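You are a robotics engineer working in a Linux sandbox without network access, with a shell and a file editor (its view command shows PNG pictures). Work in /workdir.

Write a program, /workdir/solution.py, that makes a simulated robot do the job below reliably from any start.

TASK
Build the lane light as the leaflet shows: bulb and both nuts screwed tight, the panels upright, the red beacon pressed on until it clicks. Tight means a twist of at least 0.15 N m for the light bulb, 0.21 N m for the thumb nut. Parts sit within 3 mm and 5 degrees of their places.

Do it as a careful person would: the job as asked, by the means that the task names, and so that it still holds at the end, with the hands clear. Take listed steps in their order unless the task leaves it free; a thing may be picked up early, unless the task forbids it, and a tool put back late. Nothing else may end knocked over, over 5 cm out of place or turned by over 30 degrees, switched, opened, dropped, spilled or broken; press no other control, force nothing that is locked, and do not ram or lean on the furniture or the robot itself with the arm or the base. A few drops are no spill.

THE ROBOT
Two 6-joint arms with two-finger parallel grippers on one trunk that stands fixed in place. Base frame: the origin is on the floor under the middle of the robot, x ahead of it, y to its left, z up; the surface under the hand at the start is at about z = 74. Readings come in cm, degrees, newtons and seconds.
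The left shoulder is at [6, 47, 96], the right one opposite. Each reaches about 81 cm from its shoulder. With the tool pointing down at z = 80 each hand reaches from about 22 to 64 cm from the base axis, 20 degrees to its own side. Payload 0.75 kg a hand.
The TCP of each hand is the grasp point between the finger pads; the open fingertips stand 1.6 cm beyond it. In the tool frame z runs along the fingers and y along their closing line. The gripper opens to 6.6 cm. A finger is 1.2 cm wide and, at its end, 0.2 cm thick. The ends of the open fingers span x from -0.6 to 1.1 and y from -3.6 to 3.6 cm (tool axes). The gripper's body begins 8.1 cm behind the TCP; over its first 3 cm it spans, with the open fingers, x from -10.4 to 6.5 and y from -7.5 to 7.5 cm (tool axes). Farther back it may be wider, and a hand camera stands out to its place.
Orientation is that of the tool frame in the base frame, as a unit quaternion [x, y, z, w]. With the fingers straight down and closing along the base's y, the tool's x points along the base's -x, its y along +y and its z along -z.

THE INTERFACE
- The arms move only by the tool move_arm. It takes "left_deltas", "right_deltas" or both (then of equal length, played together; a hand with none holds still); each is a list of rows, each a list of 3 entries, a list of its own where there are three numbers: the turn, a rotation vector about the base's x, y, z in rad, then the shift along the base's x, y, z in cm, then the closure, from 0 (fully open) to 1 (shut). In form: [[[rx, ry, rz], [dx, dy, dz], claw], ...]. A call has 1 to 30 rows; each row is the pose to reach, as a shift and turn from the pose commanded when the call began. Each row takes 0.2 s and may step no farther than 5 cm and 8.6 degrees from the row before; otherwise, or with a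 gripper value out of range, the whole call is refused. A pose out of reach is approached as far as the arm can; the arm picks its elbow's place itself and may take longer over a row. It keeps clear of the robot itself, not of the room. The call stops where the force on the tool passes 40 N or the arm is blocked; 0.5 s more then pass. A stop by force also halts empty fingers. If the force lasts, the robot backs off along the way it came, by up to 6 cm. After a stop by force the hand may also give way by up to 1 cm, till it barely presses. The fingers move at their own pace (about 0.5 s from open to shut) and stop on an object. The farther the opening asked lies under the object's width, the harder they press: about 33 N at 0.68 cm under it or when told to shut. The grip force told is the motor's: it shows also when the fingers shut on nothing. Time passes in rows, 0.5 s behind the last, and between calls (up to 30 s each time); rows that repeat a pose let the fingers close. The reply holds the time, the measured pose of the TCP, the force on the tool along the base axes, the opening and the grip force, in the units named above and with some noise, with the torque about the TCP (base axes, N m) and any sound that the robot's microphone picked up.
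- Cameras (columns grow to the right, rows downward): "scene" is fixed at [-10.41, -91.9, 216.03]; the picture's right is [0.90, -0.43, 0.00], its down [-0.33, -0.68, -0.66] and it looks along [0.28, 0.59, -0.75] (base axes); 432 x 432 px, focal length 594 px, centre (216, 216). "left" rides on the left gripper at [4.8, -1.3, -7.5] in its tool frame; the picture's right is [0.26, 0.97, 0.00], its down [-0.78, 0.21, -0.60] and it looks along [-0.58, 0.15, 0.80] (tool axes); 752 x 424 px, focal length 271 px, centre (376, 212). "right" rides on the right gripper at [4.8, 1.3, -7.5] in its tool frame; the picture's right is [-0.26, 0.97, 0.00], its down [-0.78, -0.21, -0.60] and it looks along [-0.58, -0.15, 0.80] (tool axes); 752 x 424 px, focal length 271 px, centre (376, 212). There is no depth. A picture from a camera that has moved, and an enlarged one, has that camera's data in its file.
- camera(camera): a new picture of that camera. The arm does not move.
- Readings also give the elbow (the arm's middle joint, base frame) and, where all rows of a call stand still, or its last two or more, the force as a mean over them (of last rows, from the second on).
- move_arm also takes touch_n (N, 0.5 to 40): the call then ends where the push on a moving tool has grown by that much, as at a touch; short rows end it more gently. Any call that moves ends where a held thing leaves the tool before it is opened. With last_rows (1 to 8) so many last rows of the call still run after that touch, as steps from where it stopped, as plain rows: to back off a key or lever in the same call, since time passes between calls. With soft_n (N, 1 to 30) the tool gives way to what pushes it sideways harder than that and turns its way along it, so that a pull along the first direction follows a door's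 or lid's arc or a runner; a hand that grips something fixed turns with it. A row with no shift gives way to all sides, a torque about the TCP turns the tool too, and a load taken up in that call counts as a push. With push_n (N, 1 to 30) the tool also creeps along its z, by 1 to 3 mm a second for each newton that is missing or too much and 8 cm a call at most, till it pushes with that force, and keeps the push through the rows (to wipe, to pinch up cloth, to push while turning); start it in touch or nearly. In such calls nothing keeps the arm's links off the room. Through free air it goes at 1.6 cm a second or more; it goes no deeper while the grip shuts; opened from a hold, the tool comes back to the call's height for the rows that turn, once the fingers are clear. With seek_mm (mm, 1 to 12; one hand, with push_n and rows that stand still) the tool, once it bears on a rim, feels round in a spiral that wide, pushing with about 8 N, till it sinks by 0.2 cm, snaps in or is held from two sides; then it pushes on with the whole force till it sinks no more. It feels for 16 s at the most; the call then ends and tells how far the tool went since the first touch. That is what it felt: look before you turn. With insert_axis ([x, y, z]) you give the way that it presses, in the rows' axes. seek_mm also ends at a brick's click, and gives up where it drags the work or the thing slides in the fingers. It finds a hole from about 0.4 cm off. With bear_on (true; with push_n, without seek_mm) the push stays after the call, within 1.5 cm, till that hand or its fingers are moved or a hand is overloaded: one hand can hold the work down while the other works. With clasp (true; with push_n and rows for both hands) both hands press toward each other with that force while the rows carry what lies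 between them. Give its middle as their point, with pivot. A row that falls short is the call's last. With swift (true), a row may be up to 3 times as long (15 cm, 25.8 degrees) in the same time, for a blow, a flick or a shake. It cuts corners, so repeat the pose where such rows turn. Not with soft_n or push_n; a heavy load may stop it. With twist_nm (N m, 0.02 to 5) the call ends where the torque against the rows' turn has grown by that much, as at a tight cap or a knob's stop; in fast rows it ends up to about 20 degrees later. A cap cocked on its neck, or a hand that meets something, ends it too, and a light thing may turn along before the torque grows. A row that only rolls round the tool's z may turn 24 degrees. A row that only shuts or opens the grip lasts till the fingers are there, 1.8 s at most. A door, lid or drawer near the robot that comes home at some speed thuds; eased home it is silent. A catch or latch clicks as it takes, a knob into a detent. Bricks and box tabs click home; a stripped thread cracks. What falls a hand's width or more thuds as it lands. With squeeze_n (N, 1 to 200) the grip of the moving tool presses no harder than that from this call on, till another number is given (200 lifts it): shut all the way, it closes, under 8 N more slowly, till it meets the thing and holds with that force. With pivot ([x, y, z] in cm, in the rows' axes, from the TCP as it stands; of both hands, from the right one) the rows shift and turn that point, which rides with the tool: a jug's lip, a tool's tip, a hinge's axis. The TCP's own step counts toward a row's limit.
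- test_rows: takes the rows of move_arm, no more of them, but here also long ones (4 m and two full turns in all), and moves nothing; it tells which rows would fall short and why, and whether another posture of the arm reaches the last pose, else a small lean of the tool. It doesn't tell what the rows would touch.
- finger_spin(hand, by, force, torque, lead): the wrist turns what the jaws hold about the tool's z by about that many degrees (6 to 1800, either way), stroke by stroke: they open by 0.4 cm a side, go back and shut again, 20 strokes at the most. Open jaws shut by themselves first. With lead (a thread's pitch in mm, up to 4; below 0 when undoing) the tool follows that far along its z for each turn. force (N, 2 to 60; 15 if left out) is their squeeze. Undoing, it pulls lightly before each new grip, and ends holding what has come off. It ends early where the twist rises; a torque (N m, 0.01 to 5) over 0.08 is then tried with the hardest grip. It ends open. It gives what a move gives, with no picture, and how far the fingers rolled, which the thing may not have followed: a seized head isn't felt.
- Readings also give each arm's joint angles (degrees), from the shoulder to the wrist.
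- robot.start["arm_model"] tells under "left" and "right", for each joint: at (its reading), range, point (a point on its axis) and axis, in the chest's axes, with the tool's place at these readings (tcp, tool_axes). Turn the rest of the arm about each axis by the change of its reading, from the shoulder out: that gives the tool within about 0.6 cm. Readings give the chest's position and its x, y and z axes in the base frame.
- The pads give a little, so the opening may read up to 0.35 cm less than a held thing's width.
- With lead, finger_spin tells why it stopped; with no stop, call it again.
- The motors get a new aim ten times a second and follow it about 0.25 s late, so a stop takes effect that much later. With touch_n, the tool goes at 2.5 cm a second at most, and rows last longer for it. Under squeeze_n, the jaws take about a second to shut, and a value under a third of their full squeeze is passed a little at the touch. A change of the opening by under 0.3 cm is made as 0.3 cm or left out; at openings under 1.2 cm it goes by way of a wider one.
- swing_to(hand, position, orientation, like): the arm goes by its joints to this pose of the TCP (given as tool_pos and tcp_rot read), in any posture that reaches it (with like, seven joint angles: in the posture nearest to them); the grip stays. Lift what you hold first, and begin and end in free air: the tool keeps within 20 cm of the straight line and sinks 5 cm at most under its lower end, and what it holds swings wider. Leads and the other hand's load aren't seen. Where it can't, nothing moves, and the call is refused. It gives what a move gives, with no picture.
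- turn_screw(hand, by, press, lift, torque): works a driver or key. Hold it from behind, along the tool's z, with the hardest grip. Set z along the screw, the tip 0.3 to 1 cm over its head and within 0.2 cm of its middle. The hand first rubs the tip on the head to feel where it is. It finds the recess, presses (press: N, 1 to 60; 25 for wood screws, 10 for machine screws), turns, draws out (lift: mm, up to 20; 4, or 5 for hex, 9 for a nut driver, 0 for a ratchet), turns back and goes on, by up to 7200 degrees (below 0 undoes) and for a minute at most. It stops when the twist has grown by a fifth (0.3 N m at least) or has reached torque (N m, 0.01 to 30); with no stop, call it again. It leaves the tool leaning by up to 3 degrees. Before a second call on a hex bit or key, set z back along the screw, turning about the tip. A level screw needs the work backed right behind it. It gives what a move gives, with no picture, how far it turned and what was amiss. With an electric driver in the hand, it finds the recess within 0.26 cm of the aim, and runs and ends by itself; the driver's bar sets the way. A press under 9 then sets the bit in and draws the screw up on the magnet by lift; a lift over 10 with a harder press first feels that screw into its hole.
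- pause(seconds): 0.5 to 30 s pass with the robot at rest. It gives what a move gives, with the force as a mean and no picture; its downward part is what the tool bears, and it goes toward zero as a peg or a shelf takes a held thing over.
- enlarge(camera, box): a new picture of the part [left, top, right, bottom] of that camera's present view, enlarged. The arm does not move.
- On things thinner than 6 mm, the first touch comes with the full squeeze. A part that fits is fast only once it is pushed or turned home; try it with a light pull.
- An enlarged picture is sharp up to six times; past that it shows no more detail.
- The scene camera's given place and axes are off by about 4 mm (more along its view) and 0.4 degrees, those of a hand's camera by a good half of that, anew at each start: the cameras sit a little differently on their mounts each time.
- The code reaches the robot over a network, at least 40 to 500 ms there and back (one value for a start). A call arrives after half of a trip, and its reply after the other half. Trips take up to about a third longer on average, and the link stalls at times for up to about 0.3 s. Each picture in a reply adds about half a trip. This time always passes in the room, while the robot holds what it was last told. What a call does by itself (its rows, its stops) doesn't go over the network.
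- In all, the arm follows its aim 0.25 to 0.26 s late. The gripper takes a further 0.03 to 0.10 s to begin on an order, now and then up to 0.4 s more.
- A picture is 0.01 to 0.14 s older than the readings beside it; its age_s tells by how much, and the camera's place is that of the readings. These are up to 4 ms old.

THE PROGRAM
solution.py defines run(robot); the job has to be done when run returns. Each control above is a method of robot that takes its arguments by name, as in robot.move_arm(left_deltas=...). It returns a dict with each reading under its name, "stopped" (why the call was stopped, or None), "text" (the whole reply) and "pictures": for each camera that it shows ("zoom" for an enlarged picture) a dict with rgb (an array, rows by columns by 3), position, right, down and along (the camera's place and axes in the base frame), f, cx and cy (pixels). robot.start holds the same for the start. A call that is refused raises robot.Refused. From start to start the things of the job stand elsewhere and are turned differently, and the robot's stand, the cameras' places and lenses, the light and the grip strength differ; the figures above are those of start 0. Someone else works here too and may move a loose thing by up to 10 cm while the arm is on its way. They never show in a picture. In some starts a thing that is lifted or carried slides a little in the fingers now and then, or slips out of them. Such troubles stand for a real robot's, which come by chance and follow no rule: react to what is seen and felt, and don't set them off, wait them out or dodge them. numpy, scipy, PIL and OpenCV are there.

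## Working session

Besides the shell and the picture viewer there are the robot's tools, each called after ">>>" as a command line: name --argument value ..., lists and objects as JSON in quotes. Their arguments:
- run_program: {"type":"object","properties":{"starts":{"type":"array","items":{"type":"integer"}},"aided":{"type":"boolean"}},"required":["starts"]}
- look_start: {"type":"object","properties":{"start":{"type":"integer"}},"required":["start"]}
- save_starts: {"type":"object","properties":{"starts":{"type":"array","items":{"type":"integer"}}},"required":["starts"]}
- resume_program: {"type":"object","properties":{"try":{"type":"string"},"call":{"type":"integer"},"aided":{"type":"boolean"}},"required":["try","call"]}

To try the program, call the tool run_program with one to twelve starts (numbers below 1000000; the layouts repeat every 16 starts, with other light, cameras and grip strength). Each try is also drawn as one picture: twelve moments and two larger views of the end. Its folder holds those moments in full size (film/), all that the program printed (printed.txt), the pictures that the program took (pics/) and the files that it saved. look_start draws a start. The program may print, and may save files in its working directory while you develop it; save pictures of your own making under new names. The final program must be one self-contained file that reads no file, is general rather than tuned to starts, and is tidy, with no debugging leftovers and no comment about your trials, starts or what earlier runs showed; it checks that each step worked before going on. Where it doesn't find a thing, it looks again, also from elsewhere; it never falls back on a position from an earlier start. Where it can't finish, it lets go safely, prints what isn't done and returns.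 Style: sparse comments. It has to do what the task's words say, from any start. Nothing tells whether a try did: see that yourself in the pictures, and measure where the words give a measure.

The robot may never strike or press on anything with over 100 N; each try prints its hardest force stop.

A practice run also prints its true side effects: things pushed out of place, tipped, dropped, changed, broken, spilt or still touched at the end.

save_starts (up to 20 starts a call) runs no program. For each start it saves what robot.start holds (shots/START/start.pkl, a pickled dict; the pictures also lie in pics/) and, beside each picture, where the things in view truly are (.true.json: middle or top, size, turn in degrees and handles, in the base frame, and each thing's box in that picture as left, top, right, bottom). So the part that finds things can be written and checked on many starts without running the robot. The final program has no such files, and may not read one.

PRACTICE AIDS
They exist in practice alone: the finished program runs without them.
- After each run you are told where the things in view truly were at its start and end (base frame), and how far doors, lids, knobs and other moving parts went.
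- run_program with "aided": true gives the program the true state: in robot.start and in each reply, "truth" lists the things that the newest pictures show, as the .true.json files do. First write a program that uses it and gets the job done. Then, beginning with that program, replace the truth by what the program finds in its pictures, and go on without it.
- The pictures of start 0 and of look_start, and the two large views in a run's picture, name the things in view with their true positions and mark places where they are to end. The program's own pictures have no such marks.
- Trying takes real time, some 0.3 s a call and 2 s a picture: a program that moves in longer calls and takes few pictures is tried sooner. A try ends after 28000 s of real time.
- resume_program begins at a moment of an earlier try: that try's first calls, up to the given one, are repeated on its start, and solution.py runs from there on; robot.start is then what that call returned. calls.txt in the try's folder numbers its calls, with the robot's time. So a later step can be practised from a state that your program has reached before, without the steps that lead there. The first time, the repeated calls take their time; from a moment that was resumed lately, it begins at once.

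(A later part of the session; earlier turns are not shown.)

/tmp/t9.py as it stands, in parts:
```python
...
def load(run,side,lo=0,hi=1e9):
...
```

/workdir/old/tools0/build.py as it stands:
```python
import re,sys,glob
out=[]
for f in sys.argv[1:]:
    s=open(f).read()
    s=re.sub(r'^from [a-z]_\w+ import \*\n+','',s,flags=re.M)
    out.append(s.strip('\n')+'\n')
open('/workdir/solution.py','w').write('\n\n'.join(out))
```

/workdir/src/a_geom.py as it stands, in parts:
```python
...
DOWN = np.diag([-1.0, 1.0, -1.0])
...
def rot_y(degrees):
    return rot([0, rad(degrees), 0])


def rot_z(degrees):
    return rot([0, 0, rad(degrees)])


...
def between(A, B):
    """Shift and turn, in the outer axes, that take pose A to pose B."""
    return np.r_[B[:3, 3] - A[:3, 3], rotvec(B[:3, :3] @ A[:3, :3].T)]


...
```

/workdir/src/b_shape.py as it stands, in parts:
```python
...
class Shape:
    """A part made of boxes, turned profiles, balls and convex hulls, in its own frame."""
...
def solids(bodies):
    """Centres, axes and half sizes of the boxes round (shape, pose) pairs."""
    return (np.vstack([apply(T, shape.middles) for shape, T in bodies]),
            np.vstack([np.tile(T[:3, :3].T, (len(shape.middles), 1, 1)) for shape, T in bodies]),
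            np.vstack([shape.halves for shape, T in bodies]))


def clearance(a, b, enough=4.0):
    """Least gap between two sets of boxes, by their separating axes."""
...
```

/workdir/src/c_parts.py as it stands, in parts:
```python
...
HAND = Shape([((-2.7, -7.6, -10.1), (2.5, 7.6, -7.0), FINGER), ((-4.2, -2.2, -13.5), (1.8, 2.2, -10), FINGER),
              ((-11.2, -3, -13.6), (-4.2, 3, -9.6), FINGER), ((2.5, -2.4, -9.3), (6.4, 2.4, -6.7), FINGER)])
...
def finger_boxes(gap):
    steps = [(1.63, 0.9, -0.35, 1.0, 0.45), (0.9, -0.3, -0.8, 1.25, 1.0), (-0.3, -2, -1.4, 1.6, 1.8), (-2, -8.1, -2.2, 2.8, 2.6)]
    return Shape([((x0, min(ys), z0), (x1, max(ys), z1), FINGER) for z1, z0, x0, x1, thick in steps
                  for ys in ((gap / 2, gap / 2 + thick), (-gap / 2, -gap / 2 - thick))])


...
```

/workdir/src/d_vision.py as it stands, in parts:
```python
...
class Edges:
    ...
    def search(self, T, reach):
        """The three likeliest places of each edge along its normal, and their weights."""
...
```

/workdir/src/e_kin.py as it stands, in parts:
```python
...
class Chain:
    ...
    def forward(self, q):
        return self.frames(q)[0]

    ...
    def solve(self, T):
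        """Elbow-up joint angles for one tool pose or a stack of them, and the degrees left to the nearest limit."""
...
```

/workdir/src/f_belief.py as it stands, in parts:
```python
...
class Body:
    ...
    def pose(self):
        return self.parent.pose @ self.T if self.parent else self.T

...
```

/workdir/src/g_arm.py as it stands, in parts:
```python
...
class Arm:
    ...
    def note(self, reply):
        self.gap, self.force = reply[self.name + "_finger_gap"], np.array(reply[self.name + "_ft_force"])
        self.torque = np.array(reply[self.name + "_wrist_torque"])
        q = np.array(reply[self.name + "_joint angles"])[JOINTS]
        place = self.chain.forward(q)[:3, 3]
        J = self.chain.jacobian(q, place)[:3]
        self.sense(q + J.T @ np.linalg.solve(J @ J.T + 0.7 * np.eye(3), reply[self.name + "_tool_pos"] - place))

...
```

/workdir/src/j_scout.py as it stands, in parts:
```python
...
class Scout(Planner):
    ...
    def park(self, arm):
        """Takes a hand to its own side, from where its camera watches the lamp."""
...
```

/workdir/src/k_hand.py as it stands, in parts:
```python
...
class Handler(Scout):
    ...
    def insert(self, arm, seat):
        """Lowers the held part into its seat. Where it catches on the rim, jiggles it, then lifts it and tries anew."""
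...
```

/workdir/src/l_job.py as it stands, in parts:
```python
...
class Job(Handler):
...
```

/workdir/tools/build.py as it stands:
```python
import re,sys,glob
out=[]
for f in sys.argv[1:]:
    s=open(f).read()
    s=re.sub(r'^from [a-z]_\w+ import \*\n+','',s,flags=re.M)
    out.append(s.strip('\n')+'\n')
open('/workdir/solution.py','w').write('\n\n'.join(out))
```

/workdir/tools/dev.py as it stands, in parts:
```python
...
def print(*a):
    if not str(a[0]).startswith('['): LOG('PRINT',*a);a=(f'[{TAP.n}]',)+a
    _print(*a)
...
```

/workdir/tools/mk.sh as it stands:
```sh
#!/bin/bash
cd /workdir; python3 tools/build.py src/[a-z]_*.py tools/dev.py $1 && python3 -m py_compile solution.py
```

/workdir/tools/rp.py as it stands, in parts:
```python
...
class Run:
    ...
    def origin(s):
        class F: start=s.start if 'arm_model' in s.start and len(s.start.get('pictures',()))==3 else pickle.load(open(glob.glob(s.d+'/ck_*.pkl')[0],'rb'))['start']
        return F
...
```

>>> run_program --starts '[0,3,8,13]'

```text
start 0: the program ran to its end; ended at 1535 s after 855 calls; force stops 4, the hardest at 49 N; side effects: none; picture: runs/024_start0/film.png
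truly, at the start (base frame, cm): side panel middle [34.2, 38.7, 79.9], turned -53.0 degrees; number panel middle [41.4, 44.1, 79.9], turned -53.0 degrees; side panel middle [37.8, 41.4, 79.9], turned -53.0 degrees; number panel middle [45.0, 46.8, 79.9], turned -53.0 degrees; lamp roof middle [56.2, -8.2, 75.2], turned 134.0 degrees; light bulb middle [58.8, 18.1, 75.9], turned -13.0 degrees; thumb nut middle [39.4, -7.3, 74.7], turned 132.0 degrees; thumb nut middle [32.7, 27.3, 74.7], turned 72.0 degrees; red beacon middle [47.1, -25.9, 76.4], turned 114.0 degrees; bulb holder middle [33.0, 0.0, 75.0], turned -90.0 degrees; panel rack middle [39.8, 42.9, 75.0], turned -53.0 degrees
truly, at the end (base frame, cm): side panel middle [46.1, 10.6, 82.4], turned 0.0 degrees; number panel middle [40.7, 19.0, 82.4], turned -90.0 degrees; lamp roof middle [46.1, 18.9, 89.2], turned 90.0 degrees; thumb nut middle [51.5, 10.5, 89.3], turned 133.0 degrees; thumb nut middle [40.5, 27.5, 89.3], turned -172.0 degrees; red beacon middle [46.1, 18.9, 91.1], turned -169.0 degrees; panel rack middle [39.8, 42.9, 75.0], turned -53.0 degrees
[448] setback: no free way for the arm
[454] setback: the left arm was stopped: stopped in row 13 (left hand): the force on the tool passed its limit at 40 N (the readings are from after the stop); the commanded pose is now the measured one
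[457] setback: the left arm was stopped: stopped in row 5 (left hand): the force on the tool passed its limit at 48 N (the readings are from after the stop); the commanded pose is now the measured one
[460] setback: the left arm was stopped: stopped in row 6 (left hand): the force on the tool passed its limit at 49 N (the readings are from after the stop); the commanded pose is now the measured one
[463] setback: the left arm was stopped: stopped in row 6 (left hand): the force on the tool passed its limit at 48 N (the readings are from after the stop); the commanded pose is now the measured one
[477] setback: no free way for the arm
[855] The lane light is built.

start 3: the program ran to its end; ended at 372 s after 258 calls; force stops 0; side effects: none; picture: runs/024_start3/film.png
truly, at the start (base frame, cm): side panel middle [46.9, 25.7, 79.9], turned -113.0 degrees; number panel middle [55.2, 22.2, 79.9], turned -113.0 degrees; side panel middle [51.1, 23.9, 79.9], turned -113.0 degrees; number panel middle [59.4, 20.4, 79.9], turned -113.0 degrees; lamp roof middle [65.7, -32.9, 75.2], turned 90.0 degrees; light bulb middle [31.5, 1.1, 75.9], turned -161.0 degrees; thumb nut middle [35.0, -12.4, 74.7], turned 23.0 degrees; thumb nut middle [51.7, -39.4, 74.7], turned 82.0 degrees; red beacon middle [35.7, -34.9, 76.4], turned 12.0 degrees; bulb holder middle [33.0, -25.0, 75.0], turned -90.0 degrees; panel rack middle [53.4, 23.0, 75.0], turned -113.0 degrees
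truly, at the end (base frame, cm): side panel middle [46.1, -14.3, 82.4], turned -180.0 degrees; number panel middle [55.2, 22.2, 79.9], turned -113.0 degrees; side panel middle [46.0, 2.4, 82.4], turned -180.0 degrees; number panel middle [59.4, 20.4, 79.9], turned -113.0 degrees; lamp roof middle [65.7, -32.9, 75.2], turned 90.0 degrees; light bulb middle [46.0, -6.0, 81.3], turned 9.0 degrees; thumb nut middle [35.0, -12.4, 74.7], turned 23.0 degrees; thumb nut middle [51.7, -39.4, 74.7], turned 82.0 degrees; red beacon middle [35.7, -34.9, 76.4], turned 12.0 degrees; bulb holder middle [33.0, -25.0, 75.0], turned -90.0 degrees; panel rack middle [53.4, 23.0, 75.0], turned -113.0 degrees
[246] setback: no hand can take the number panel to its place
[249] setback: no hand can take the number panel to its place
[251] setback: no hand can take the number panel to its place
[253] setback: no hand can take the number panel to its place
[254] setback: no hand can take the number panel to its place
[255] setback: no hand can take the number panel to its place
[256] setback: no hand can take the number panel to its place
[258] Not done: number panel, number panel, roof, thumb nut, thumb nut, beacon

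start 8: the program ran to its end; ended at 723 s after 565 calls; force stops 0; side effects: none; picture: runs/024_start8/film.png
truly, at the start (base frame, cm): side panel middle [35.8, 38.6, 79.9], turned -105.0 degrees; number panel middle [44.5, 36.2, 79.9], turned -105.0 degrees; side panel middle [40.1, 37.4, 79.9], turned -105.0 degrees; number panel middle [48.8, 35.0, 79.9], turned -105.0 degrees; lamp roof middle [51.5, -14.2, 75.2], turned 88.0 degrees; light bulb middle [38.8, -14.9, 75.9], turned -104.0 degrees; thumb nut middle [35.8, -24.3, 74.7], turned -47.0 degrees; thumb nut middle [32.3, 0.6, 74.7], turned -73.0 degrees; red beacon middle [34.0, -38.6, 76.4], turned -52.0 degrees; bulb holder middle [28.0, -10.0, 75.0], turned -90.0 degrees; panel rack middle [42.5, 36.7, 75.0], turned -105.0 degrees
truly, at the end (base frame, cm): side panel middle [40.9, 0.8, 82.4], turned -180.0 degrees; number panel middle [46.4, 8.9, 82.4], turned 90.0 degrees; number panel middle [35.7, 8.9, 82.4], turned 90.0 degrees; lamp roof middle [41.1, 9.1, 89.2], turned 90.0 degrees; light bulb middle [41.0, 9.0, 81.3], turned 69.0 degrees; thumb nut middle [35.8, -24.3, 74.7], turned -47.0 degrees; thumb nut middle [32.3, 0.6, 74.7], turned -73.0 degrees; red beacon middle [34.0, -38.6, 76.4], turned -52.0 degrees; panel rack middle [42.5, 36.7, 75.0], turned -105.0 degrees; bulb holder middle [28.0, -10.0, 75.0], turned -90.0 degrees
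[401] setback: the thumb nut was not gripped
[428] setback: the thumb nut was not gripped
[455] setback: the thumb nut was not gripped
[482] setback: the thumb nut was not gripped
[509] setback: the thumb nut was not gripped
[536] setback: the thumb nut was not gripped
[563] setback: the thumb nut was not gripped
[565] Not done: thumb nut, thumb nut, beacon

start 13: the program ran to its end; ended at 772 s after 614 calls; force stops 0; side effects: none; picture: runs/024_start13/film.png
truly, at the start (base frame, cm): side panel middle [40.8, 25.1, 79.9], turned -73.0 degrees; number panel middle [49.4, 27.7, 79.9], turned -73.0 degrees; side panel middle [45.1, 26.4, 79.9], turned -73.0 degrees; number panel middle [53.7, 29.0, 79.9], turned -73.0 degrees; lamp roof middle [48.9, -20.3, 75.2], turned -78.0 degrees; light bulb middle [30.5, 9.1, 75.9], turned 146.0 degrees; thumb nut middle [23.9, -26.0, 74.7], turned 112.0 degrees; thumb nut middle [25.0, -33.3, 74.7], turned 106.0 degrees; red beacon middle [33.8, -30.7, 76.4], turned -69.0 degrees; bulb holder middle [28.0, -15.0, 75.0], turned -90.0 degrees; panel rack middle [47.5, 27.1, 75.0], turned -73.0 degrees
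truly, at the end (base frame, cm): side panel middle [40.9, -4.3, 82.4], turned 0.0 degrees; number panel middle [46.2, 4.0, 82.4], turned -90.0 degrees; side panel middle [40.9, 12.2, 82.4], turned 0.0 degrees; number panel middle [35.7, 3.9, 82.4], turned -90.0 degrees; lamp roof middle [40.9, 3.9, 89.2], turned -90.0 degrees; light bulb middle [41.0, 4.0, 81.3], turned -74.0 degrees; thumb nut middle [23.9, -26.0, 74.7], turned 112.0 degrees; thumb nut middle [25.0, -33.3, 74.7], turned 106.0 degrees; red beacon middle [33.8, -30.7, 76.4], turned -69.0 degrees; panel rack middle [47.5, 27.1, 75.0], turned -73.0 degrees; bulb holder middle [28.0, -15.0, 75.0], turned -90.0 degrees
[54] setback: the bulb was not gripped
[449] setback: the thumb nut was not gripped
[476] setback: the thumb nut was not gripped
[503] setback: the thumb nut was not gripped
[530] setback: the thumb nut was not gripped
[557] setback: the thumb nut was not gripped
[584] setback: the thumb nut was not gripped
[611] setback: the thumb nut was not gripped
[614] Not done: thumb nut, thumb nut, beacon
```

```bash
cd /workdir; grep -h "end: sim" runs/024*/log.txt; cat > tools/lg.sh <<'E'
#!/bin/bash
# lg.sh run start from to [grep -v pattern]
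awk -v a=$3 -v b=$4 '{n=substr($1,2,length($1)-2)+0; if(n>=a && n<=b) print}' /workdir/runs/$1_start$2/log.txt | grep -v -E "${5:-zzzz}" | sed -E 's/ +/ /g; s/\[ /[/g; s/ [0-9.]+s$//' | cut -c1-${C:-170}
E
chmod +x tools/lg.sh; tools/lg.sh 024 8 385 402; tools/lg.sh 024 13 40 55; tools/lg.sh 024 0 436 480 "see"; tools/lg.sh 024 3 243 247
```

```text
[855] end: sim 1534.70 real 1554.47 cpu 160.17
[614] end: sim 771.70 real 794.83 cpu 106.34
[258] end: sim 371.80 real 392.66 cpu 49.27
[565] end: sim 723.20 real 762.94 cpu 109.35
[390] settle left False 10 [-1.29 -0.36 4.72 -0.02 -0.36 0.19] -> [-1.29 -0.36 4.71 -0.02 -0.36 0.19]
[391] straight left [-1.77 -0.36 5.5 -0.02 -0.36 0.19] F [0.1 -1.2 2.7]
[392] see left thumb nut ok 58/71 [-0. 0. 0.01 0.02 -0.02 0.48]
[393] straight left [-2.03 -0.36 5.95 -0.03 -0.34 0.19] F [-0.3 -0.2 1.2]
[399] settle left False 6 [-2.17 -0.36 6.21 -0.03 -0.34 0.19] -> [-2.17 -0.36 6.21 -0.03 -0.34 0.19]
[400] grip left (0,) gap 0.00 18.50
[401] grip left (4.95,) gap 4.96 0.00
[401] PRINT setback: the thumb nut was not gripped
[402] straight left [-0.18 0.21 -0.09 0.14 0.02 -0.01] F [-0.1 -0.3 -2.1]
[402] STEP thumb nut t=580
[43] settle left False 10 [-0.2 -0.35 0.8 -0.09 -0.1 0.46] -> [-0.22 -0.3 0.73 -0.06 -0.12 0.49]
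[44] straight left [-1.18 -1.69 3.58 -0.06 -0.12 0.49] F [0.5 -0.1 1. ]
[45] see left bulb ok 120/129 [-0.01 0.03 -0.04 -0.08 0.04 -0.07]
[46] straight left [-1.32 -1.93 4.05 0.01 -0.13 0.56] F [0.4 -2.1 0.6]
[52] settle left False 6 [-1.41 -2.05 4.3 0.01 -0.13 0.56] -> [-1.41 -2.05 4.3 0.01 -0.13 0.56]
[53] grip left (0,) gap 0.00 25.60
[54] grip left (6.6,) gap 6.59 0.10
[54] PRINT setback: the bulb was not gripped
[55] straight left [-0.31 -0.21 -0.03 -0.56 0.14 -0.52] F [-1.4 5.6 1.7]
[55] STEP bulb t=64
[440] straight left [-0.02 0.02 -0.09 -0.19 -0.09 0.26] F [-0.1 -0.5 1.6]
[441] settle left True 0 [-0.12 -0.08 0.37 -0.17 -0.07 0.26] -> [-0.12 -0.08 0.37 -0.17 -0.07 0.26]
[442] straight left [-0.03 -0.03 0.01 -0.14 0.21 -0.2 ] F [-0.7 1.4 1.9]
[444] straight left [0. 0.06 -0.04 0.09 -0.08 0.16] F [-1.3 1.6 1.5]
[445] settle left True 1 [-0.05 0. 0.21 0.09 -0.08 0.16] -> [0.03 0.05 -0.05 0.16 -0.12 0.22]
[446] grip left (0,) gap 2.66 33.20
[447] straight left [0.04 0.02 -0.08 0.03 -0.15 -0.15] F [-0.3 0.9 -3.9]
[448] pick thumb nut in hand [-0.04 0. -0.06 0.19 -1.02 0.13]
[448] PRINT setback: no free way for the arm
[449] straight left [-0.08 -0.02 -0.03 -0.11 0.24 -0.22] F [-0.6 0.1 -2.9]
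[449] STEP thumb nut t=626
[452] find scene thumb nut True 1 pics 0.3s [33.48 27.18 74. ] -0.00
[453] plan thumb nut [41.08 27.33] rest 0.6 l18(3.0) 0
[453] plan thumb nut [52.21 10.42] rest 0.6 l18(3.7) 0
[453] plan thumb nut [41.08 27.33] rest 0.6 l18(2.8) 0
[453] plan thumb nut [52.21 10.42] rest 0.6 l18(2.8) 0
[453] plan thumb nut [41.08 27.33] rest 0.6 l18(3.0) 0
[454] !! move_arm stopped in row 13 (left hand): the force on the tool passed its limit at 40 N (the readings are from after the stop); the commanded pose is now the meas
[454] PRINT setback: the left arm was stopped: stopped in row 13 (left hand): the force on the tool passed its limit at 40 N (the readings are from after the stop); the c
[455] !! move_arm None ['stops so far: 1, the hardest at 40 N']
[455] straight left [0.36 -0.29 0.62 -0.51 -0.62 -0.1 ] F [-0.2 -0.9 -3. ]
[455] STEP thumb nut t=637
[456] plan thumb nut [41.08 27.33] rest 0.6 l18(3.0) 0
[456] plan thumb nut [52.21 10.42] rest 0.6 l18(3.7) 0
[456] plan thumb nut [41.08 27.33] rest 0.6 l18(2.8) 0
[456] plan thumb nut [52.21 10.42] rest 0.6 l18(2.8) 0
[456] plan thumb nut [41.08 27.33] rest 0.6 l18(3.0) 0
[457] !! move_arm stopped in row 5 (left hand): the force on the tool passed its limit at 48 N (the readings are from after the stop); the commanded pose is now the measu
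[457] PRINT setback: the left arm was stopped: stopped in row 5 (left hand): the force on the tool passed its limit at 48 N (the readings are from after the stop); the co
[458] !! move_arm None ['stops so far: 2, the hardest at 48 N']
[458] straight left [0.36 -0.31 0.57 -0.49 -0.77 -0.2 ] F [0.1 -1.1 -2.1]
[458] STEP thumb nut t=640
[459] plan thumb nut [41.08 27.33] rest 0.6 l18(3.0) 0
[459] plan thumb nut [52.21 10.42] rest 0.6 l18(3.7) 0
[459] plan thumb nut [41.08 27.33] rest 0.6 l18(2.8) 0
[459] plan thumb nut [52.21 10.42] rest 0.6 l18(2.8) 0
[459] plan thumb nut [41.08 27.33] rest 0.6 l18(3.0) 0
[460] !! move_arm stopped in row 6 (left hand): the force on the tool passed its limit at 49 N (the readings are from after the stop); the commanded pose is now the measu
[460] PRINT setback: the left arm was stopped: stopped in row 6 (left hand): the force on the tool passed its limit at 49 N (the readings are from after the stop); the co
[461] !! move_arm None ['stops so far: 3, the hardest at 49 N']
[461] straight left [0.37 -0.28 0.48 -0.8 -0.78 -0.29] F [1. 0.1 -2.6]
[461] STEP thumb nut t=644
[462] plan thumb nut [41.08 27.33] rest 0.6 l18(3.0) 0
[462] plan thumb nut [52.21 10.42] rest 0.6 l18(3.7) 0
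[462] plan thumb nut [41.08 27.33] rest 0.6 l18(2.8) 0
[462] plan thumb nut [52.21 10.42] rest 0.6 l18(2.8) 0
[462] plan thumb nut [41.08 27.33] rest 0.6 l18(3.0) 0
[463] !! move_arm stopped in row 6 (left hand): the force on the tool passed its limit at 48 N (the readings are from after the stop); the commanded pose is now the measu
[463] PRINT setback: the left arm was stopped: stopped in row 6 (left hand): the force on the tool passed its limit at 48 N (the readings are from after the stop); the co
[464] !! move_arm None ['stops so far: 4, the hardest at 49 N']
[464] straight left [0.2 -0.21 0.9 -0.74 -0.83 -0.2 ] F [0.1 -1.2 -2.3]
[464] STEP thumb nut t=648
[465] plan thumb nut [41.08 27.33] rest 0.6 l18(3.0) 0
[465] plan thumb nut [52.21 10.42] rest 0.6 l18(3.7) 0
[465] plan thumb nut [41.08 27.33] rest 0.6 l18(2.8) 0
[465] plan thumb nut [52.21 10.42] rest 0.6 l18(2.8) 0
[465] plan thumb nut [41.08 27.33] rest 0.6 l18(3.0) 0
[466] !! move_arm None ['stops so far: 4, the hardest at 49 N']
[468] !! move_arm None ['stops so far: 4, the hardest at 49 N']
[468] send left 2 F [0.4 -1.2 1.5] T [0.08 0.02 0.09] gap 4.96 [32.51 26.32 77.91] [12.38 12.58]
[468] straight left [-0.06 -0.01 -0.06 0.12 0.21 -0.25] F [0.4 -1.2 1.5]
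[469] settle left True 0 [-0.16 -0.11 0.42 0.11 0.22 -0.25] -> [-0.16 -0.11 0.42 0.11 0.22 -0.25]
[470] !! move_arm None ['stops so far: 4, the hardest at 49 N']
[470] straight left [0.07 0.05 0.06 -0.12 0.02 -0.16] F [0.1 -0.9 0.8]
[472] !! move_arm None ['stops so far: 4, the hardest at 49 N']
[472] straight left [0.02 0.02 -0.01 0.14 -0.24 0.41] F [-1.2 1.2 1.3]
[473] !! move_arm None ['stops so far: 4, the hardest at 49 N']
[474] !! move_arm None ['stops so far: 4, the hardest at 49 N']
[474] settle left True 2 [-0.03 -0.03 0.25 0.14 -0.24 0.41] -> [0.11 -0. -0. -0.27 0.04 0.09]
[475] !! move_arm None ['stops so far: 4, the hardest at 49 N']
[475] grip left (0,) gap 2.66 33.00
[476] !! move_arm None ['stops so far: 4, the hardest at 49 N']
[476] straight left [-0.19 -0.03 -0.09 0.39 0.3 -0.29] F [-0.8 0. -3.1]
[477] pick thumb nut in hand [-0.03 0. -0.05 -0.03 -0.81 0.32]
[477] PRINT setback: no free way for the arm
[478] !! move_arm None ['stops so far: 4, the hardest at 49 N']
[478] straight left [-0.03 -0. 0.03 -0.18 -0.1 0.19] F [0.4 -0.3 -2.9]
[478] STEP thumb nut t=666
[479] !! move_arm None ['stops so far: 4, the hardest at 49 N']
[243] see left base ok 217/222 [-0.05 0.02 -0.21 0.15 0.17 0.05]
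[243] see left side panel ok 91/91 [0. -0. -0.02 0.18 0.08 -0.06]
[244] see right base ok 195/200 [0. 0.02 -0. -0. -0.02 -0.09]
[244] see right side panel ok 52/53 [0.02 0.09 0.07 0.32 -0.05 -0. ]
[245] see scene base ok 64/64 [-0.02 0.01 0.14 -0. 0.03 -0.02]
[245] see scene side panel NO 0/0 [0. 0. 0. 0. 0. 0.]
[245] check side panel [0. 8.39 0.07 0.03 -0.49]
[245] STEP number panel t=352
[246] plan number panel [51.6 -5.95] rest 0 l30(11.1) + r30(0.0) 0
[246] plan number panel [51.6 -5.95] rest 2.5 l48(7.2) 0
[246] plan number panel [40.94 -5.94] rest 0 l18(4.5) 0
[246] plan number panel [40.94 -5.94] rest 2.5 l24(4.1) 0
[246] plan number panel [51.6 -5.95] rest 2.5 l48(7.2) 0
[246] plan number panel [40.94 -5.94] rest 0 l18(4.5) 0
[246] plan number panel [51.6 -5.95] rest 2.5 NONE 0
[246] plan number panel [40.94 -5.94] rest 0 NONE 0
[246] plan number panel [51.6 -5.95] rest 2.5 NONE 0
[246] PRINT setback: no hand can take the number panel to its place
[247] straight left [0.04 -0. 0.1 -0.01 -0.13 0.01] F [0.5 -0.6 -1.8]
```

```bash
cd /workdir; tools/lg.sh 024 0 447 453 plan; python3 - <<'E'
import sys;sys.path.insert(0,'/workdir/tools')
from rp import *
for name,ns in (('024/8',(388,389,393,399)),('024/13',(40,43,46,446))):
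    R=Run(name);j=Job(R.origin())
    for n in ns:
        if R.calls[n][1]!='move_arm': n-=1
        c=R.calls[n];r=c[3];s='left' if 'left_deltas' in c[2] else 'right';a=j.arms[s=='right'];a.note(r)
        print(n,s,np.array(r[s+'_joint angles']),r[s+'_tool_pos'],'z',a.pose[:3,2],'x',a.pose[:3,0],'wrist',a.pose[:3,3]-20*a.pose[:3,2],[l for l in r['text'].split('\n') if not l.startswith(('left','right','time','chest'))])
print(j.arms[0].chain.limits.T)
E
```

```text
[447] straight left [0.04 0.02 -0.08 0.03 -0.15 -0.15] F [-0.3 0.9 -3.9]
[448] see left thumb nut ok 44/58 [-0. -0.02 -0.02 -0.61 0.61 0.01]
[448] pick thumb nut in hand [-0.04 0. -0.06 0.19 -1.02 0.13]
[448] PRINT setback: no free way for the arm
[449] straight left [-0.08 -0.02 -0.03 -0.11 0.24 -0.22] F [-0.6 0.1 -2.9]
[449] STEP thumb nut t=626
[452] find scene thumb nut True 1 pics 0.3s [33.48 27.18 74. ] -0.00
388 left [ 75.9  39.2   0.   86.5 -45.   55.  -74.3] [29.56, 0.87, 81.88] z [ 0.59  0.02 -0.81] x [0.8  0.04 0.59] wrist [17.67  0.53 97.99] []
389 left [ 75.9  39.2   0.   86.5 -45.   55.  -74.3] [29.56, 0.87, 81.88] z [ 0.59  0.02 -0.81] x [0.8  0.04 0.59] wrist [17.67  0.53 97.99] []
393 left [ 75.9  39.2   0.   86.5 -45.   55.  -74.3] [29.56, 0.87, 81.88] z [ 0.59  0.02 -0.81] x [0.8  0.04 0.59] wrist [17.67  0.53 97.99] []
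399 left [ 75.9  39.2   0.   86.5 -45.   55.  -74.3] [29.56, 0.87, 81.88] z [ 0.59  0.02 -0.81] x [0.8  0.04 0.59] wrist [17.67  0.53 97.99] []
40 left [ 74.2  51.6   0.   64.6 -28.3  87.2 -41.5] [28.0, 4.09, 80.54] z [ 0.36  0.46 -0.81] x [0.43 0.69 0.58] wrist [20.74 -5.1  96.75] []
43 left [ 74.2  51.6   0.   64.6 -28.3  87.2 -41.5] [28.0, 4.09, 80.54] z [ 0.36  0.46 -0.81] x [0.43 0.69 0.58] wrist [20.74 -5.1  96.75] []
46 left [ 74.2  51.6   0.   64.6 -28.3  87.2 -41.5] [28.0, 4.09, 80.54] z [ 0.36  0.46 -0.81] x [0.43 0.69 0.58] wrist [20.74 -5.1  96.75] []
446 right [ 71.2  16.    0.  128.  -33.4  57.8 140.9] [23.35, -24.91, 82.05] z [ 0.36 -0.39 -0.85] x [-0.59  0.61 -0.53] wrist [ 16.17 -17.05  98.96] []
[[-175. -104.    2. -175. -105. -175.]
 [ 175.   70.  178.  175.  126.  175.]]
```

View /workdir/runs/024_start8/film.png

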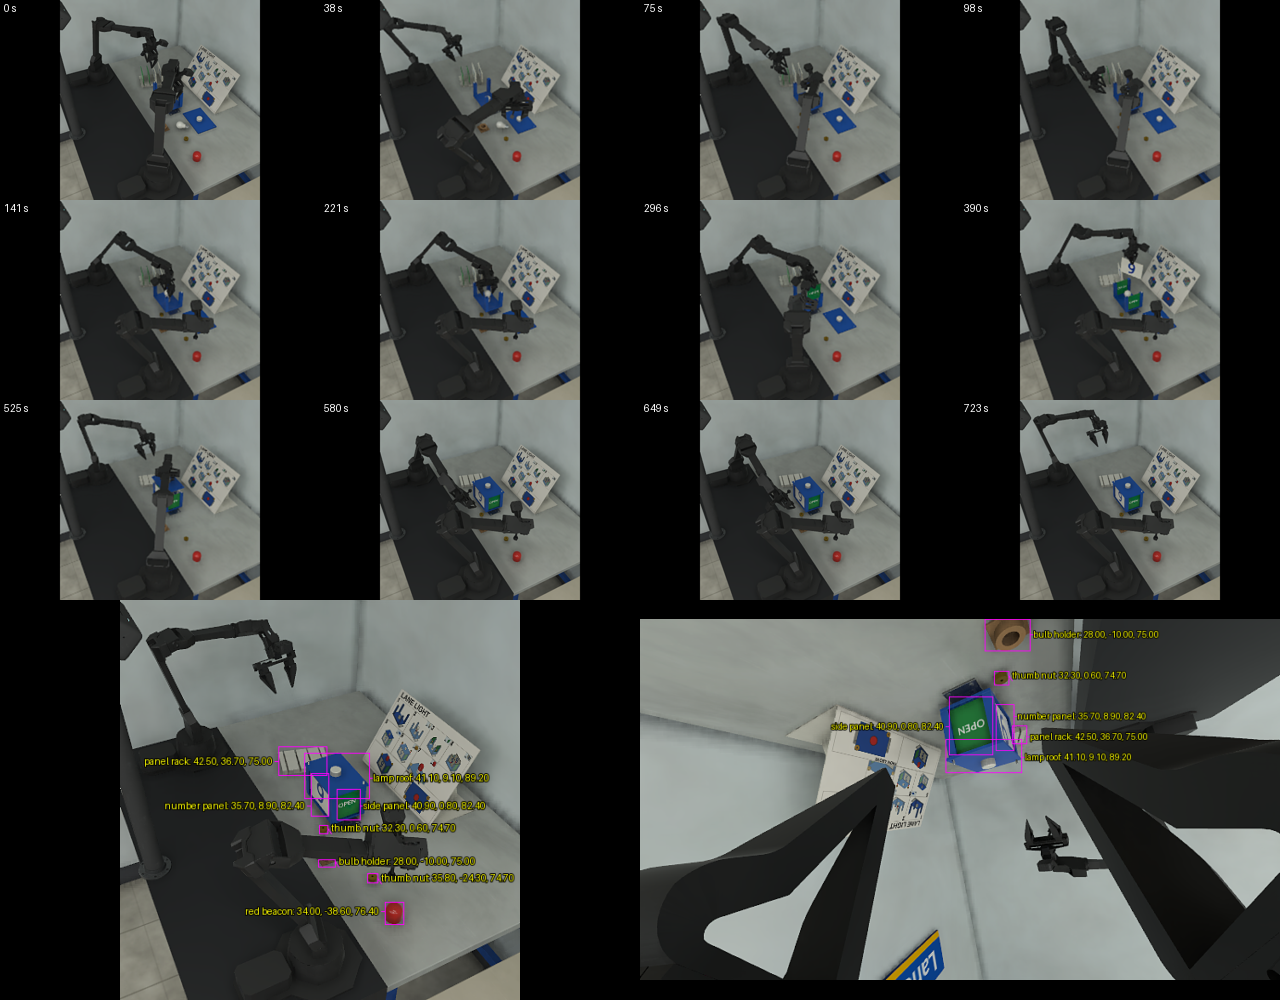

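```bash
cd /workdir; cat > /tmp/x9.py <<'E'
def run(robot):
    j=Job(robot);rng=np.random.default_rng(0);out=[]
    for arm in j.arms: j.park(arm)
    while len(out)<500:
        arm=j.arms[rng.integers(2)]
        x,y=rng.uniform(18,36),rng.uniform(-45,45)
        R=rot_z(rng.uniform(0,360))@rot_y(rng.uniform(-60,60))@DOWN
        Ts=[pose((x,y,z),R) for z in np.arange(98,74,-1.)]
        q,room=arm.chain.solve(np.array(Ts))
        if room.min()<3 or R[0,2]<-.2: continue
        now=arm.chain.forward(arm.command);q0=q[0]
        lead=[arm.chain.forward(arm.q+(q0-arm.q)*k/5) for k in range(1,5)]
        rows=[between(now,T) for T in lead+Ts]
        try: r=robot.test_rows(**{arm.name+'_deltas':[[d[3:].tolist(),d[:3].tolist(),0.] for d in rows]});t=r['text']
        except robot.Refused as e: t='REF '+str(e)
        out.append((arm.name,Ts,q,t,arm.chain.forward(arm.command),arm.pose))
    pickle.dump(out,open('probe.pkl','wb'))
E
tools/mk.sh /tmp/x9.py
```

```text
(no output)
```

>>> run_program --starts '[8]'

```text
start 8: the program ran to its end; ended at 57 s after 503 calls; force stops 0; side effects: none; picture: runs/025_start8/film.png
truly, at the start (base frame, cm): side panel middle [35.8, 38.6, 79.9], turned -105.0 degrees; number panel middle [44.5, 36.2, 79.9], turned -105.0 degrees; side panel middle [40.1, 37.4, 79.9], turned -105.0 degrees; number panel middle [48.8, 35.0, 79.9], turned -105.0 degrees; lamp roof middle [51.5, -14.2, 75.2], turned 88.0 degrees; light bulb middle [38.8, -14.9, 75.9], turned -104.0 degrees; thumb nut middle [35.8, -24.3, 74.7], turned -47.0 degrees; thumb nut middle [32.3, 0.6, 74.7], turned -73.0 degrees; red beacon middle [34.0, -38.6, 76.4], turned -52.0 degrees; bulb holder middle [28.0, -10.0, 75.0],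 turned -90.0 degrees; panel rack middle [42.5, 36.7, 75.0], turned -105.0 degrees
truly, at the end (base frame, cm): side panel middle [35.8, 38.6, 79.9], turned -105.0 degrees; number panel middle [44.5, 36.2, 79.9], turned -105.0 degrees; side panel middle [40.1, 37.4, 79.9], turned -105.0 degrees; number panel middle [48.8, 35.0, 79.9], turned -105.0 degrees; lamp roof middle [51.5, -14.2, 75.2], turned 88.0 degrees; light bulb middle [38.8, -14.9, 75.9], turned -104.0 degrees; thumb nut middle [35.8, -24.3, 74.7], turned -47.0 degrees; thumb nut middle [32.3, 0.6, 74.7], turned -73.0 degrees; red beacon middle [34.0, -38.6, 76.4], turned -52.0 degrees; panel rack middle [42.5, 36.7, 75.0], turned -105.0 degrees; bulb holder middle [28.0, -10.0, 75.0], turned -90.0 degrees
```

```bash
cd /workdir; python3 - <<'E'
import pickle,re,collections,glob
o=pickle.load(open(glob.glob('runs/025*/probe.pkl')[0],'rb'))
c=collections.Counter(re.sub(r'-?[\d.]+','N',x[3]) for x in o)
for k,v in c.most_common(8): print(v,k[:700])
print([x[3] for x in o if 'short' in x[3]][3][:900])
E
```

```text
286 every row is in reach
31 right hand would fall short: row N, N, N, N, N, N, N, N, N, N, N (row N: the arm would meet the robot's body; short by N cm and N degrees; no clear posture reaches the last pose from here)
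24 left hand would fall short: row N, N, N, N, N, N, N, N, N, N, N (row N: the arm would meet the robot's body; short by N cm and N degrees; no clear posture reaches the last pose from here)
13 right hand would fall short: row N, N, N, N, N, N (row N: the arm would meet the robot's body; short by N cm and N degrees; no clear posture reaches the last pose from here; it does with the tool turned by [N, N, N] degrees about the base axes)
12 right hand would fall short: row N, N, N, N, N, N, N, N, N, N (row N: the arm would meet the robot's body; short by N cm and N degrees; no clear posture reaches the last pose from here)
10 right hand would fall short: row N, N, N, N, N, N, N, N, N (row N: the arm would meet the robot's body; short by N cm and N degrees; no clear posture reaches the last pose from here)
8 left hand would fall short: row N, N, N, N, N, N, N (row N: the arm would meet the robot's body; short by N cm and N degrees; no clear posture reaches the last pose from here; it does with the tool turned by [N, N, N] degrees about the base axes)
8 left hand would fall short: row N, N, N, N, N, N, N, N (row N: the arm would meet the robot's body; short by N cm and N degrees; no clear posture reaches the last pose from here)
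right hand would fall short: row 20, 21, 22, 23, 24, 25, 26, 27, 28 (row 20: the arm would meet the robot's body; short by 1.2 cm and 0.0 degrees; no clear posture reaches the last pose from here; it does with the tool turned by [-6.0, 29.0, 3.0] degrees about the base axes)
```

```bash
cd /workdir; cat > /tmp/b1.py <<'E'
import sys;sys.path.insert(0,'/workdir/tools')
from rp import *
import re
o=pickle.load(open(glob.glob('/workdir/runs/025*/probe.pkl')[0],'rb'))
B=[];F=[]
for nm,Ts,q,t,*_ in o:
    m=re.search(r'\(row (\d+): ([^;]*)',t)
    if m:
        k=int(m.group(1))-5
        if k>0 and 'body' in m.group(2): B.append(Ts[k])
    elif 'every' in t: F.append(Ts[-1])
B=np.array(B);F=np.array(F);print(len(B),len(F))
for T in B[np.argsort(B[:,1,3])][::6]: print(T[:3,3],'z',T[:3,2],'x',T[:3,0])
pickle.dump((B,F),open('/tmp/bf.pkl','wb'))
E
python3 /tmp/b1.py
```

```text
214 286
[ 25.23 -42.42  80.  ] z [-0.03 -0.8  -0.6 ] x [-0.02 -0.6   0.8 ]
[ 22.24 -35.11  82.  ] z [-0.09 -0.46 -0.88] x [ 0.17  0.87 -0.47]
[ 24.91 -30.36  76.  ] z [-0.01 -0.19 -0.98] x [-0.05 -0.98  0.19]
[ 29.19 -23.88  80.  ] z [ 0.41 -0.27 -0.87] x [ 0.73 -0.47  0.49]
[ 18.53 -20.54  85.  ] z [ 0.03  0.02 -1.  ] x [0.85 0.53 0.04]
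[ 22.42 -17.98  83.  ] z [ 0.76 -0.14 -0.64] x [-0.63  0.12 -0.77]
[ 27.9  -16.69  75.  ] z [ 0.14 -0.05 -0.99] x [ 0.94 -0.31  0.15]
[ 19.32 -14.5   85.  ] z [-0.04  0.01 -1.  ] x [ 0.93 -0.37 -0.04]
[ 18.6  -13.66  85.  ] z [ 0.03 -0.05 -1.  ] x [-0.52  0.85 -0.06]
[ 31.73 -10.2   75.  ] z [ 0.7  -0.33 -0.64] x [-0.58  0.27 -0.77]
[23.27 -8.93 83.  ] z [ 0.77 -0.14 -0.62] x [-0.61  0.12 -0.78]
[19.55 -7.14 85.  ] z [-0.05  0.65 -0.76] x [-0.06  0.76  0.65]
[21.12 -5.56 82.  ] z [-0.18 -0.1  -0.98] x [ 0.84  0.5  -0.2 ]
[23.27 -4.75 80.  ] z [ 0.2  -0.11 -0.97] x [-0.86  0.45 -0.23]
[22.09 -4.13 81.  ] z [ 0.47  0.09 -0.88] x [0.86 0.17 0.48]
[26.31 -2.92 78.  ] z [ 0.25  0.25 -0.94] x [0.67 0.65 0.35]
[19.02 -2.05 85.  ] z [-0.07  0.06 -1.  ] x [-0.73  0.68  0.09]
[21.33 -1.3  80.  ] z [ 0.24 -0.02 -0.97] x [ 0.97 -0.1   0.24]
[25.16 -0.55 80.  ] z [ 0.57  0.02 -0.82] x [-0.82 -0.04 -0.57]
[21.21  1.26 82.  ] z [ 0.47 -0.1  -0.88] x [ 0.86 -0.19  0.48]
[21.42  2.45 83.  ] z [ 0.46 -0.22 -0.86] x [ 0.77 -0.37  0.51]
[20.38  3.84 85.  ] z [-0.02  0.15 -0.99] x [-0.16  0.98  0.15]
[19.41  4.6  85.  ] z [ 0.03  0.06 -1.  ] x [-0.39 -0.92 -0.07]
[32.76  5.51 81.  ] z [ 0.59 -0.09 -0.8 ] x [ 0.8  -0.12  0.59]
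[21.21  6.19 85.  ] z [ 0.02 -0.27 -0.96] x [ 0.08 -0.96  0.27]
[27.45  8.17 79.  ] z [ 0.59  0.47 -0.65] x [-0.51 -0.41 -0.76]
[19.27 10.23 85.  ] z [ 0.1   0.33 -0.94] x [0.27 0.9  0.35]
[24.76 11.63 76.  ] z [-0.02  0.2  -0.98] x [ 0.11 -0.97 -0.21]
[20.92 12.93 82.  ] z [ 0.51  0.08 -0.85] x [0.84 0.13 0.52]
[20.76 14.38 85.  ] z [ 0.07  0.09 -0.99] x [-0.58 -0.8  -0.12]
[27.36 16.12 80.  ] z [ 0.53  0.56 -0.64] x [-0.43 -0.47 -0.77]
[23.17 19.51 81.  ] z [ 0.11  0.13 -0.99] x [0.62 0.77 0.17]
[18.29 23.22 85.  ] z [ 0.78  0.06 -0.62] x [0.62 0.05 0.78]
[21.5  26.59 81.  ] z [-0.16 -0.11 -0.98] x [ 0.82  0.55 -0.19]
[25.69 30.67 77.  ] z [ 0.09  0.47 -0.88] x [-0.16 -0.86 -0.48]
[21.38 34.06 84.  ] z [ 0.03  0.36 -0.93] x [0.07 0.93 0.37]
```

```bash
cd /workdir; cat > /tmp/b2.py <<'E'
import sys;sys.path.insert(0,'/workdir/tools')
from rp import *
from scipy.optimize import least_squares
B,F=pickle.load(open('/tmp/bf.pkl','rb'))
extra=[pose((29.56,.87,81.88-.5),np.array([[.8,.04,.59],np.cross([.59,.02,-.81],[.8,.04,.59]),[.59,.02,-.81]]).T)]
def dist(p,T,mode):
    x0,z0=p[:2];S=p[2:].reshape(-1,3)
    C=T[:,None,:3,3]+S[None,:,0,None]*T[:,None,:3,0]+S[None,:,1,None]*T[:,None,:3,2]
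    a,b=C[...,0]-x0,C[...,2]-z0
    d=np.hypot(np.maximum(a,0),np.maximum(b,0))+np.minimum(np.maximum(a,b),0) if mode==0 else np.maximum(a,b)
    return (d-S[None,:,2]).min(1)
rng=np.random.default_rng(0)
for mode in (0,1):
  for n in (1,2,3):
    best=None
    for it in range(25):
        p=np.r_[rng.uniform(12,20),rng.uniform(74,82),np.c_[rng.normal(0,3,n),rng.uniform(-20,0,n),rng.uniform(3,10,n)].ravel()]
        r=least_squares(lambda p:np.r_[dist(p,B,mode)+.3,np.minimum(dist(p,F,mode),0)],p,loss='soft_l1',f_scale=.5)
        if best is None or r.cost<best.cost: best=r
    print(mode,n,round(best.cost,1),best.x,np.percentile(dist(best.x,B,mode),[0,5,50,95,100]),dist(best.x,F,mode).min())
E
python3 /tmp/b2.py
```

```text
0 1 106.4 [15.94 80.32 -0.46 -4.89  9.4 ] [-4.2  -3.09 -0.28  3.27  5.6 ] -2.9392517228874944
0 2 45.8 [21.24 85.68 -1.34 -9.46  4.05  0.12 -0.31 -0.09] [-4.88 -1.91 -0.29  1.16  2.19] -3.389865966705668
0 3 30.6 [ 17.57  79.62  -0.05  -7.75   8.43 -10.27  -9.43   3.72   0.52   0.61   5.41] [-2.79 -1.43 -0.27  0.75  1.37] -2.168255724524357
1 1 121.0 [ 182.25  246.08   -0.45   -4.5  -157.55] [-4.27 -2.87 -0.19  3.32  5.9 ] -2.321198179572548
1 2 45.5 [ 52.55 116.93  -1.08  -9.25 -27.47   0.09  -0.31 -31.35] [-4.75 -1.86 -0.29  1.25  2.67] -2.9515217810509995
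1 3 27.0 [-279.82 -217.24  -10.66   -9.18  300.07    0.21    1.05  301.49    0.15   -6.95  304.5 ] [-2.7  -1.38 -0.31  0.78  2.18] -1.5587487933174202
```

```bash
cd /workdir; cat > /tmp/b2.py <<'E'
import sys;sys.path.insert(0,'/workdir/tools')
from rp import *
B,F=pickle.load(open('/tmp/bf.pkl','rb'))
H=lambda T:solids([(HAND,T),(finger_boxes(6.6),T)])
HB=[H(T) for T in B];HF=[H(T) for T in F]
for x0 in (17,18,19,20,21):
  for z0 in (80,82,83,84,85):
    ob=solids([(Shape([((-30,-80,0),(x0,80,z0),0)]),pose())])
    d=np.array([clearance(h,ob) for h in HB]);f=np.array([clearance(h,ob) for h in HF])
    if d.std()<1.3: print(x0,z0,d.std().round(2),np.percentile(d,[0,5,50,95,99,100]),np.percentile(f,[0,2]))
ob=solids([(Shape([((-30,-80,0),(19,80,83),0)]),pose())]);d=np.array([clearance(h,ob) for h in HB])
for i in np.argsort(-d)[:6]: print(d[i].round(2),B[i][:3,3],B[i][:3,2],B[i][:3,0])
E
python3 /tmp/b2.py
```

```text
17 80 0.81 [0.26 0.91 2.23 3.37 3.53 4.  ] [0.3  0.84]
17 82 0.5 [-0.52 -0.01  0.72  1.38  2.    3.37] [-0.12  0.54]
17 83 0.55 [-1.19 -0.86  0.09  0.72  1.06  3.37] [-0.12  0.51]
17 84 0.76 [-2.11 -1.84 -0.59  0.48  0.81  3.37] [-0.16  0.26]
17 85 1.02 [-3.05 -2.78 -1.09  0.23  0.78  3.37] [-1.16 -0.01]
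18 80 1.09 [-0.6   0.2   2.1   3.36  3.44  4.  ] [-0.67 -0.14]
18 82 0.65 [-1.41 -0.57  0.35  1.37  1.95  2.74] [-1.12 -0.26]
18 83 0.53 [-1.87 -1.05 -0.41  0.37  1.    2.37] [-1.12 -0.49]
18 84 0.55 [-2.19 -1.87 -1.   -0.42  0.04  2.37] [-1.12 -0.5 ]
18 85 0.76 [-3.19 -2.84 -1.65 -0.67 -0.22  2.37] [-1.16 -0.75]
19 82 0.89 [-1.82 -1.28  0.13  1.35  1.52  2.2 ] [-2.12 -1.16]
19 83 0.68 [-2.67 -1.61 -0.73  0.36  0.95  1.37] [-2.12 -1.34]
19 84 0.57 [-2.87 -2.19 -1.44 -0.64  0.    1.37] [-2.12 -1.5 ]
19 85 0.57 [-3.45 -2.95 -2.06 -1.44 -0.97  1.37] [-2.12 -1.52]
20 82 1.16 [-2.82 -2.02  0.06  1.35  1.44  2.07] [-3.1  -2.16]
20 83 0.91 [-2.88 -2.29 -0.88  0.35  0.52  1.07] [-3.12 -2.25]
20 84 0.71 [-3.67 -2.69 -1.73 -0.64 -0.05  0.37] [-3.12 -2.34]
20 85 0.6 [-3.87 -3.35 -2.46 -1.64 -1.    0.37] [-3.12 -2.5 ]
21 83 1.18 [-3.82 -3.03 -0.95  0.35  0.44  1.07] [-4.12 -3.23]
21 84 0.92 [-3.88 -3.31 -1.9  -0.65 -0.56  0.07] [-4.12 -3.31]
21 85 0.73 [-4.67 -3.75 -2.73 -1.64 -1.05 -0.63] [-4.12 -3.36]
1.37 [32.8   2.33 78.  ] [ 0.84 -0.03 -0.54] [-0.54  0.02 -0.84]
1.07 [20.17 40.15 87.  ] [ 0.27  0.74 -0.61] [0.21 0.58 0.79]
1.02 [ 31.73 -10.2   75.  ] [ 0.7  -0.33 -0.64] [-0.58  0.27 -0.77]
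0.54 [19.55 -7.14 85.  ] [-0.05  0.65 -0.76] [-0.06  0.76  0.65]
0.44 [20.22 38.19 85.  ] [-0.14  0.53 -0.84] [-0.21  0.81  0.55]
0.42 [29.89 -4.23 77.  ] [ 0.26  0.01 -0.97] [0.97 0.05 0.26]
```

```bash
cd /workdir; tools/lg.sh 024 0 395 439 "see|settle|straight" | head -40; python3 - <<'E'
import sys;sys.path.insert(0,'/workdir/tools')
from rp import *
R=Run('024/0')
for n in range(446,456):
    c=R.calls[n];r=c[3];print(n,c[1],[(k,len(v) if isinstance(v,list) else v) for k,v in c[2].items()],r.get('left_tool_pos'),r.get('left_finger_gap'),r.get('right_tool_pos'),r.get('right_finger_gap'))
E
```

```text
[402] grip left (0,) gap 3.48 33.00
[404] pick roof in hand [-0.13 -0. -0.07 -0.02 -0.85 0.05]
[411] watch 0.07 [-0.13 0.06 3.84] lean [-0.03 -0.26]
[415] watch 0.06 [-0.11 0. 2.74] lean [-0.29 0.09]
[420] watch 0.05 [0.02 -0.02 1.99] lean [-0.11 -0.34]
[424] sink to 0.35 got 0.16 F [0.2 -0.7 -0.2]
[427] watch 0.04 [-0.03 -0.1 0.15] lean [-0.27 -0.11]
[428] sink to 0.00 got 0.00 F [-1. 1. 2.5]
[430] grip left (5.75,) gap 5.77 0.00
[434] check roof [0.08 -0.08 10.99 -0.25 -0.18]
[434] STEP thumb nut t=597
[435] find scene thumb nut False 0 pics 0.1s 
[435] plan thumb nut [41.07 27.34] rest 0.6 l18(3.0) 0
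[435] plan thumb nut [52.2 10.43] rest 0.6 l18(3.7) 0
[435] plan thumb nut [41.07 27.34] rest 0.6 l18(2.8) 0
[435] plan thumb nut [52.2 10.43] rest 0.6 l18(2.8) 0
[435] plan thumb nut [41.07 27.34] rest 0.6 l18(3.0) 0
446 move_arm [('left_deltas', 3), ('squeeze_n', 200)] [32.85, 26.74, 75.99] 2.66 [21.98, -32.19, 109.42] 6.59
447 move_arm [('left_deltas', 3)] [32.96, 26.81, 79.43] 2.66 [21.98, -32.19, 109.42] 6.59
448 camera [('camera', 'left')] None None None None
449 move_arm [('left_deltas', 3)] [32.97, 26.87, 82.93] 2.66 [21.98, -32.19, 109.42] 6.59
450 move_arm [('left_deltas', 18)] [43.86, 45.39, 111.97] 6.55 [21.98, -32.19, 109.42] 6.59
451 camera [('camera', 'scene')] None None None None
452 enlarge [('camera', 'scene'), ('box', 4)] None None None None
453 camera [('camera', 'scene')] None None None None
454 move_arm [('left_deltas', 16)] [39.91, 30.9, 88.44] 4.96 [21.99, -32.29, 109.38] 6.59
455 move_arm [('left_deltas', 3)] [40.32, 30.61, 92.58] 4.96 [21.96, -32.28, 109.36] 6.59
```

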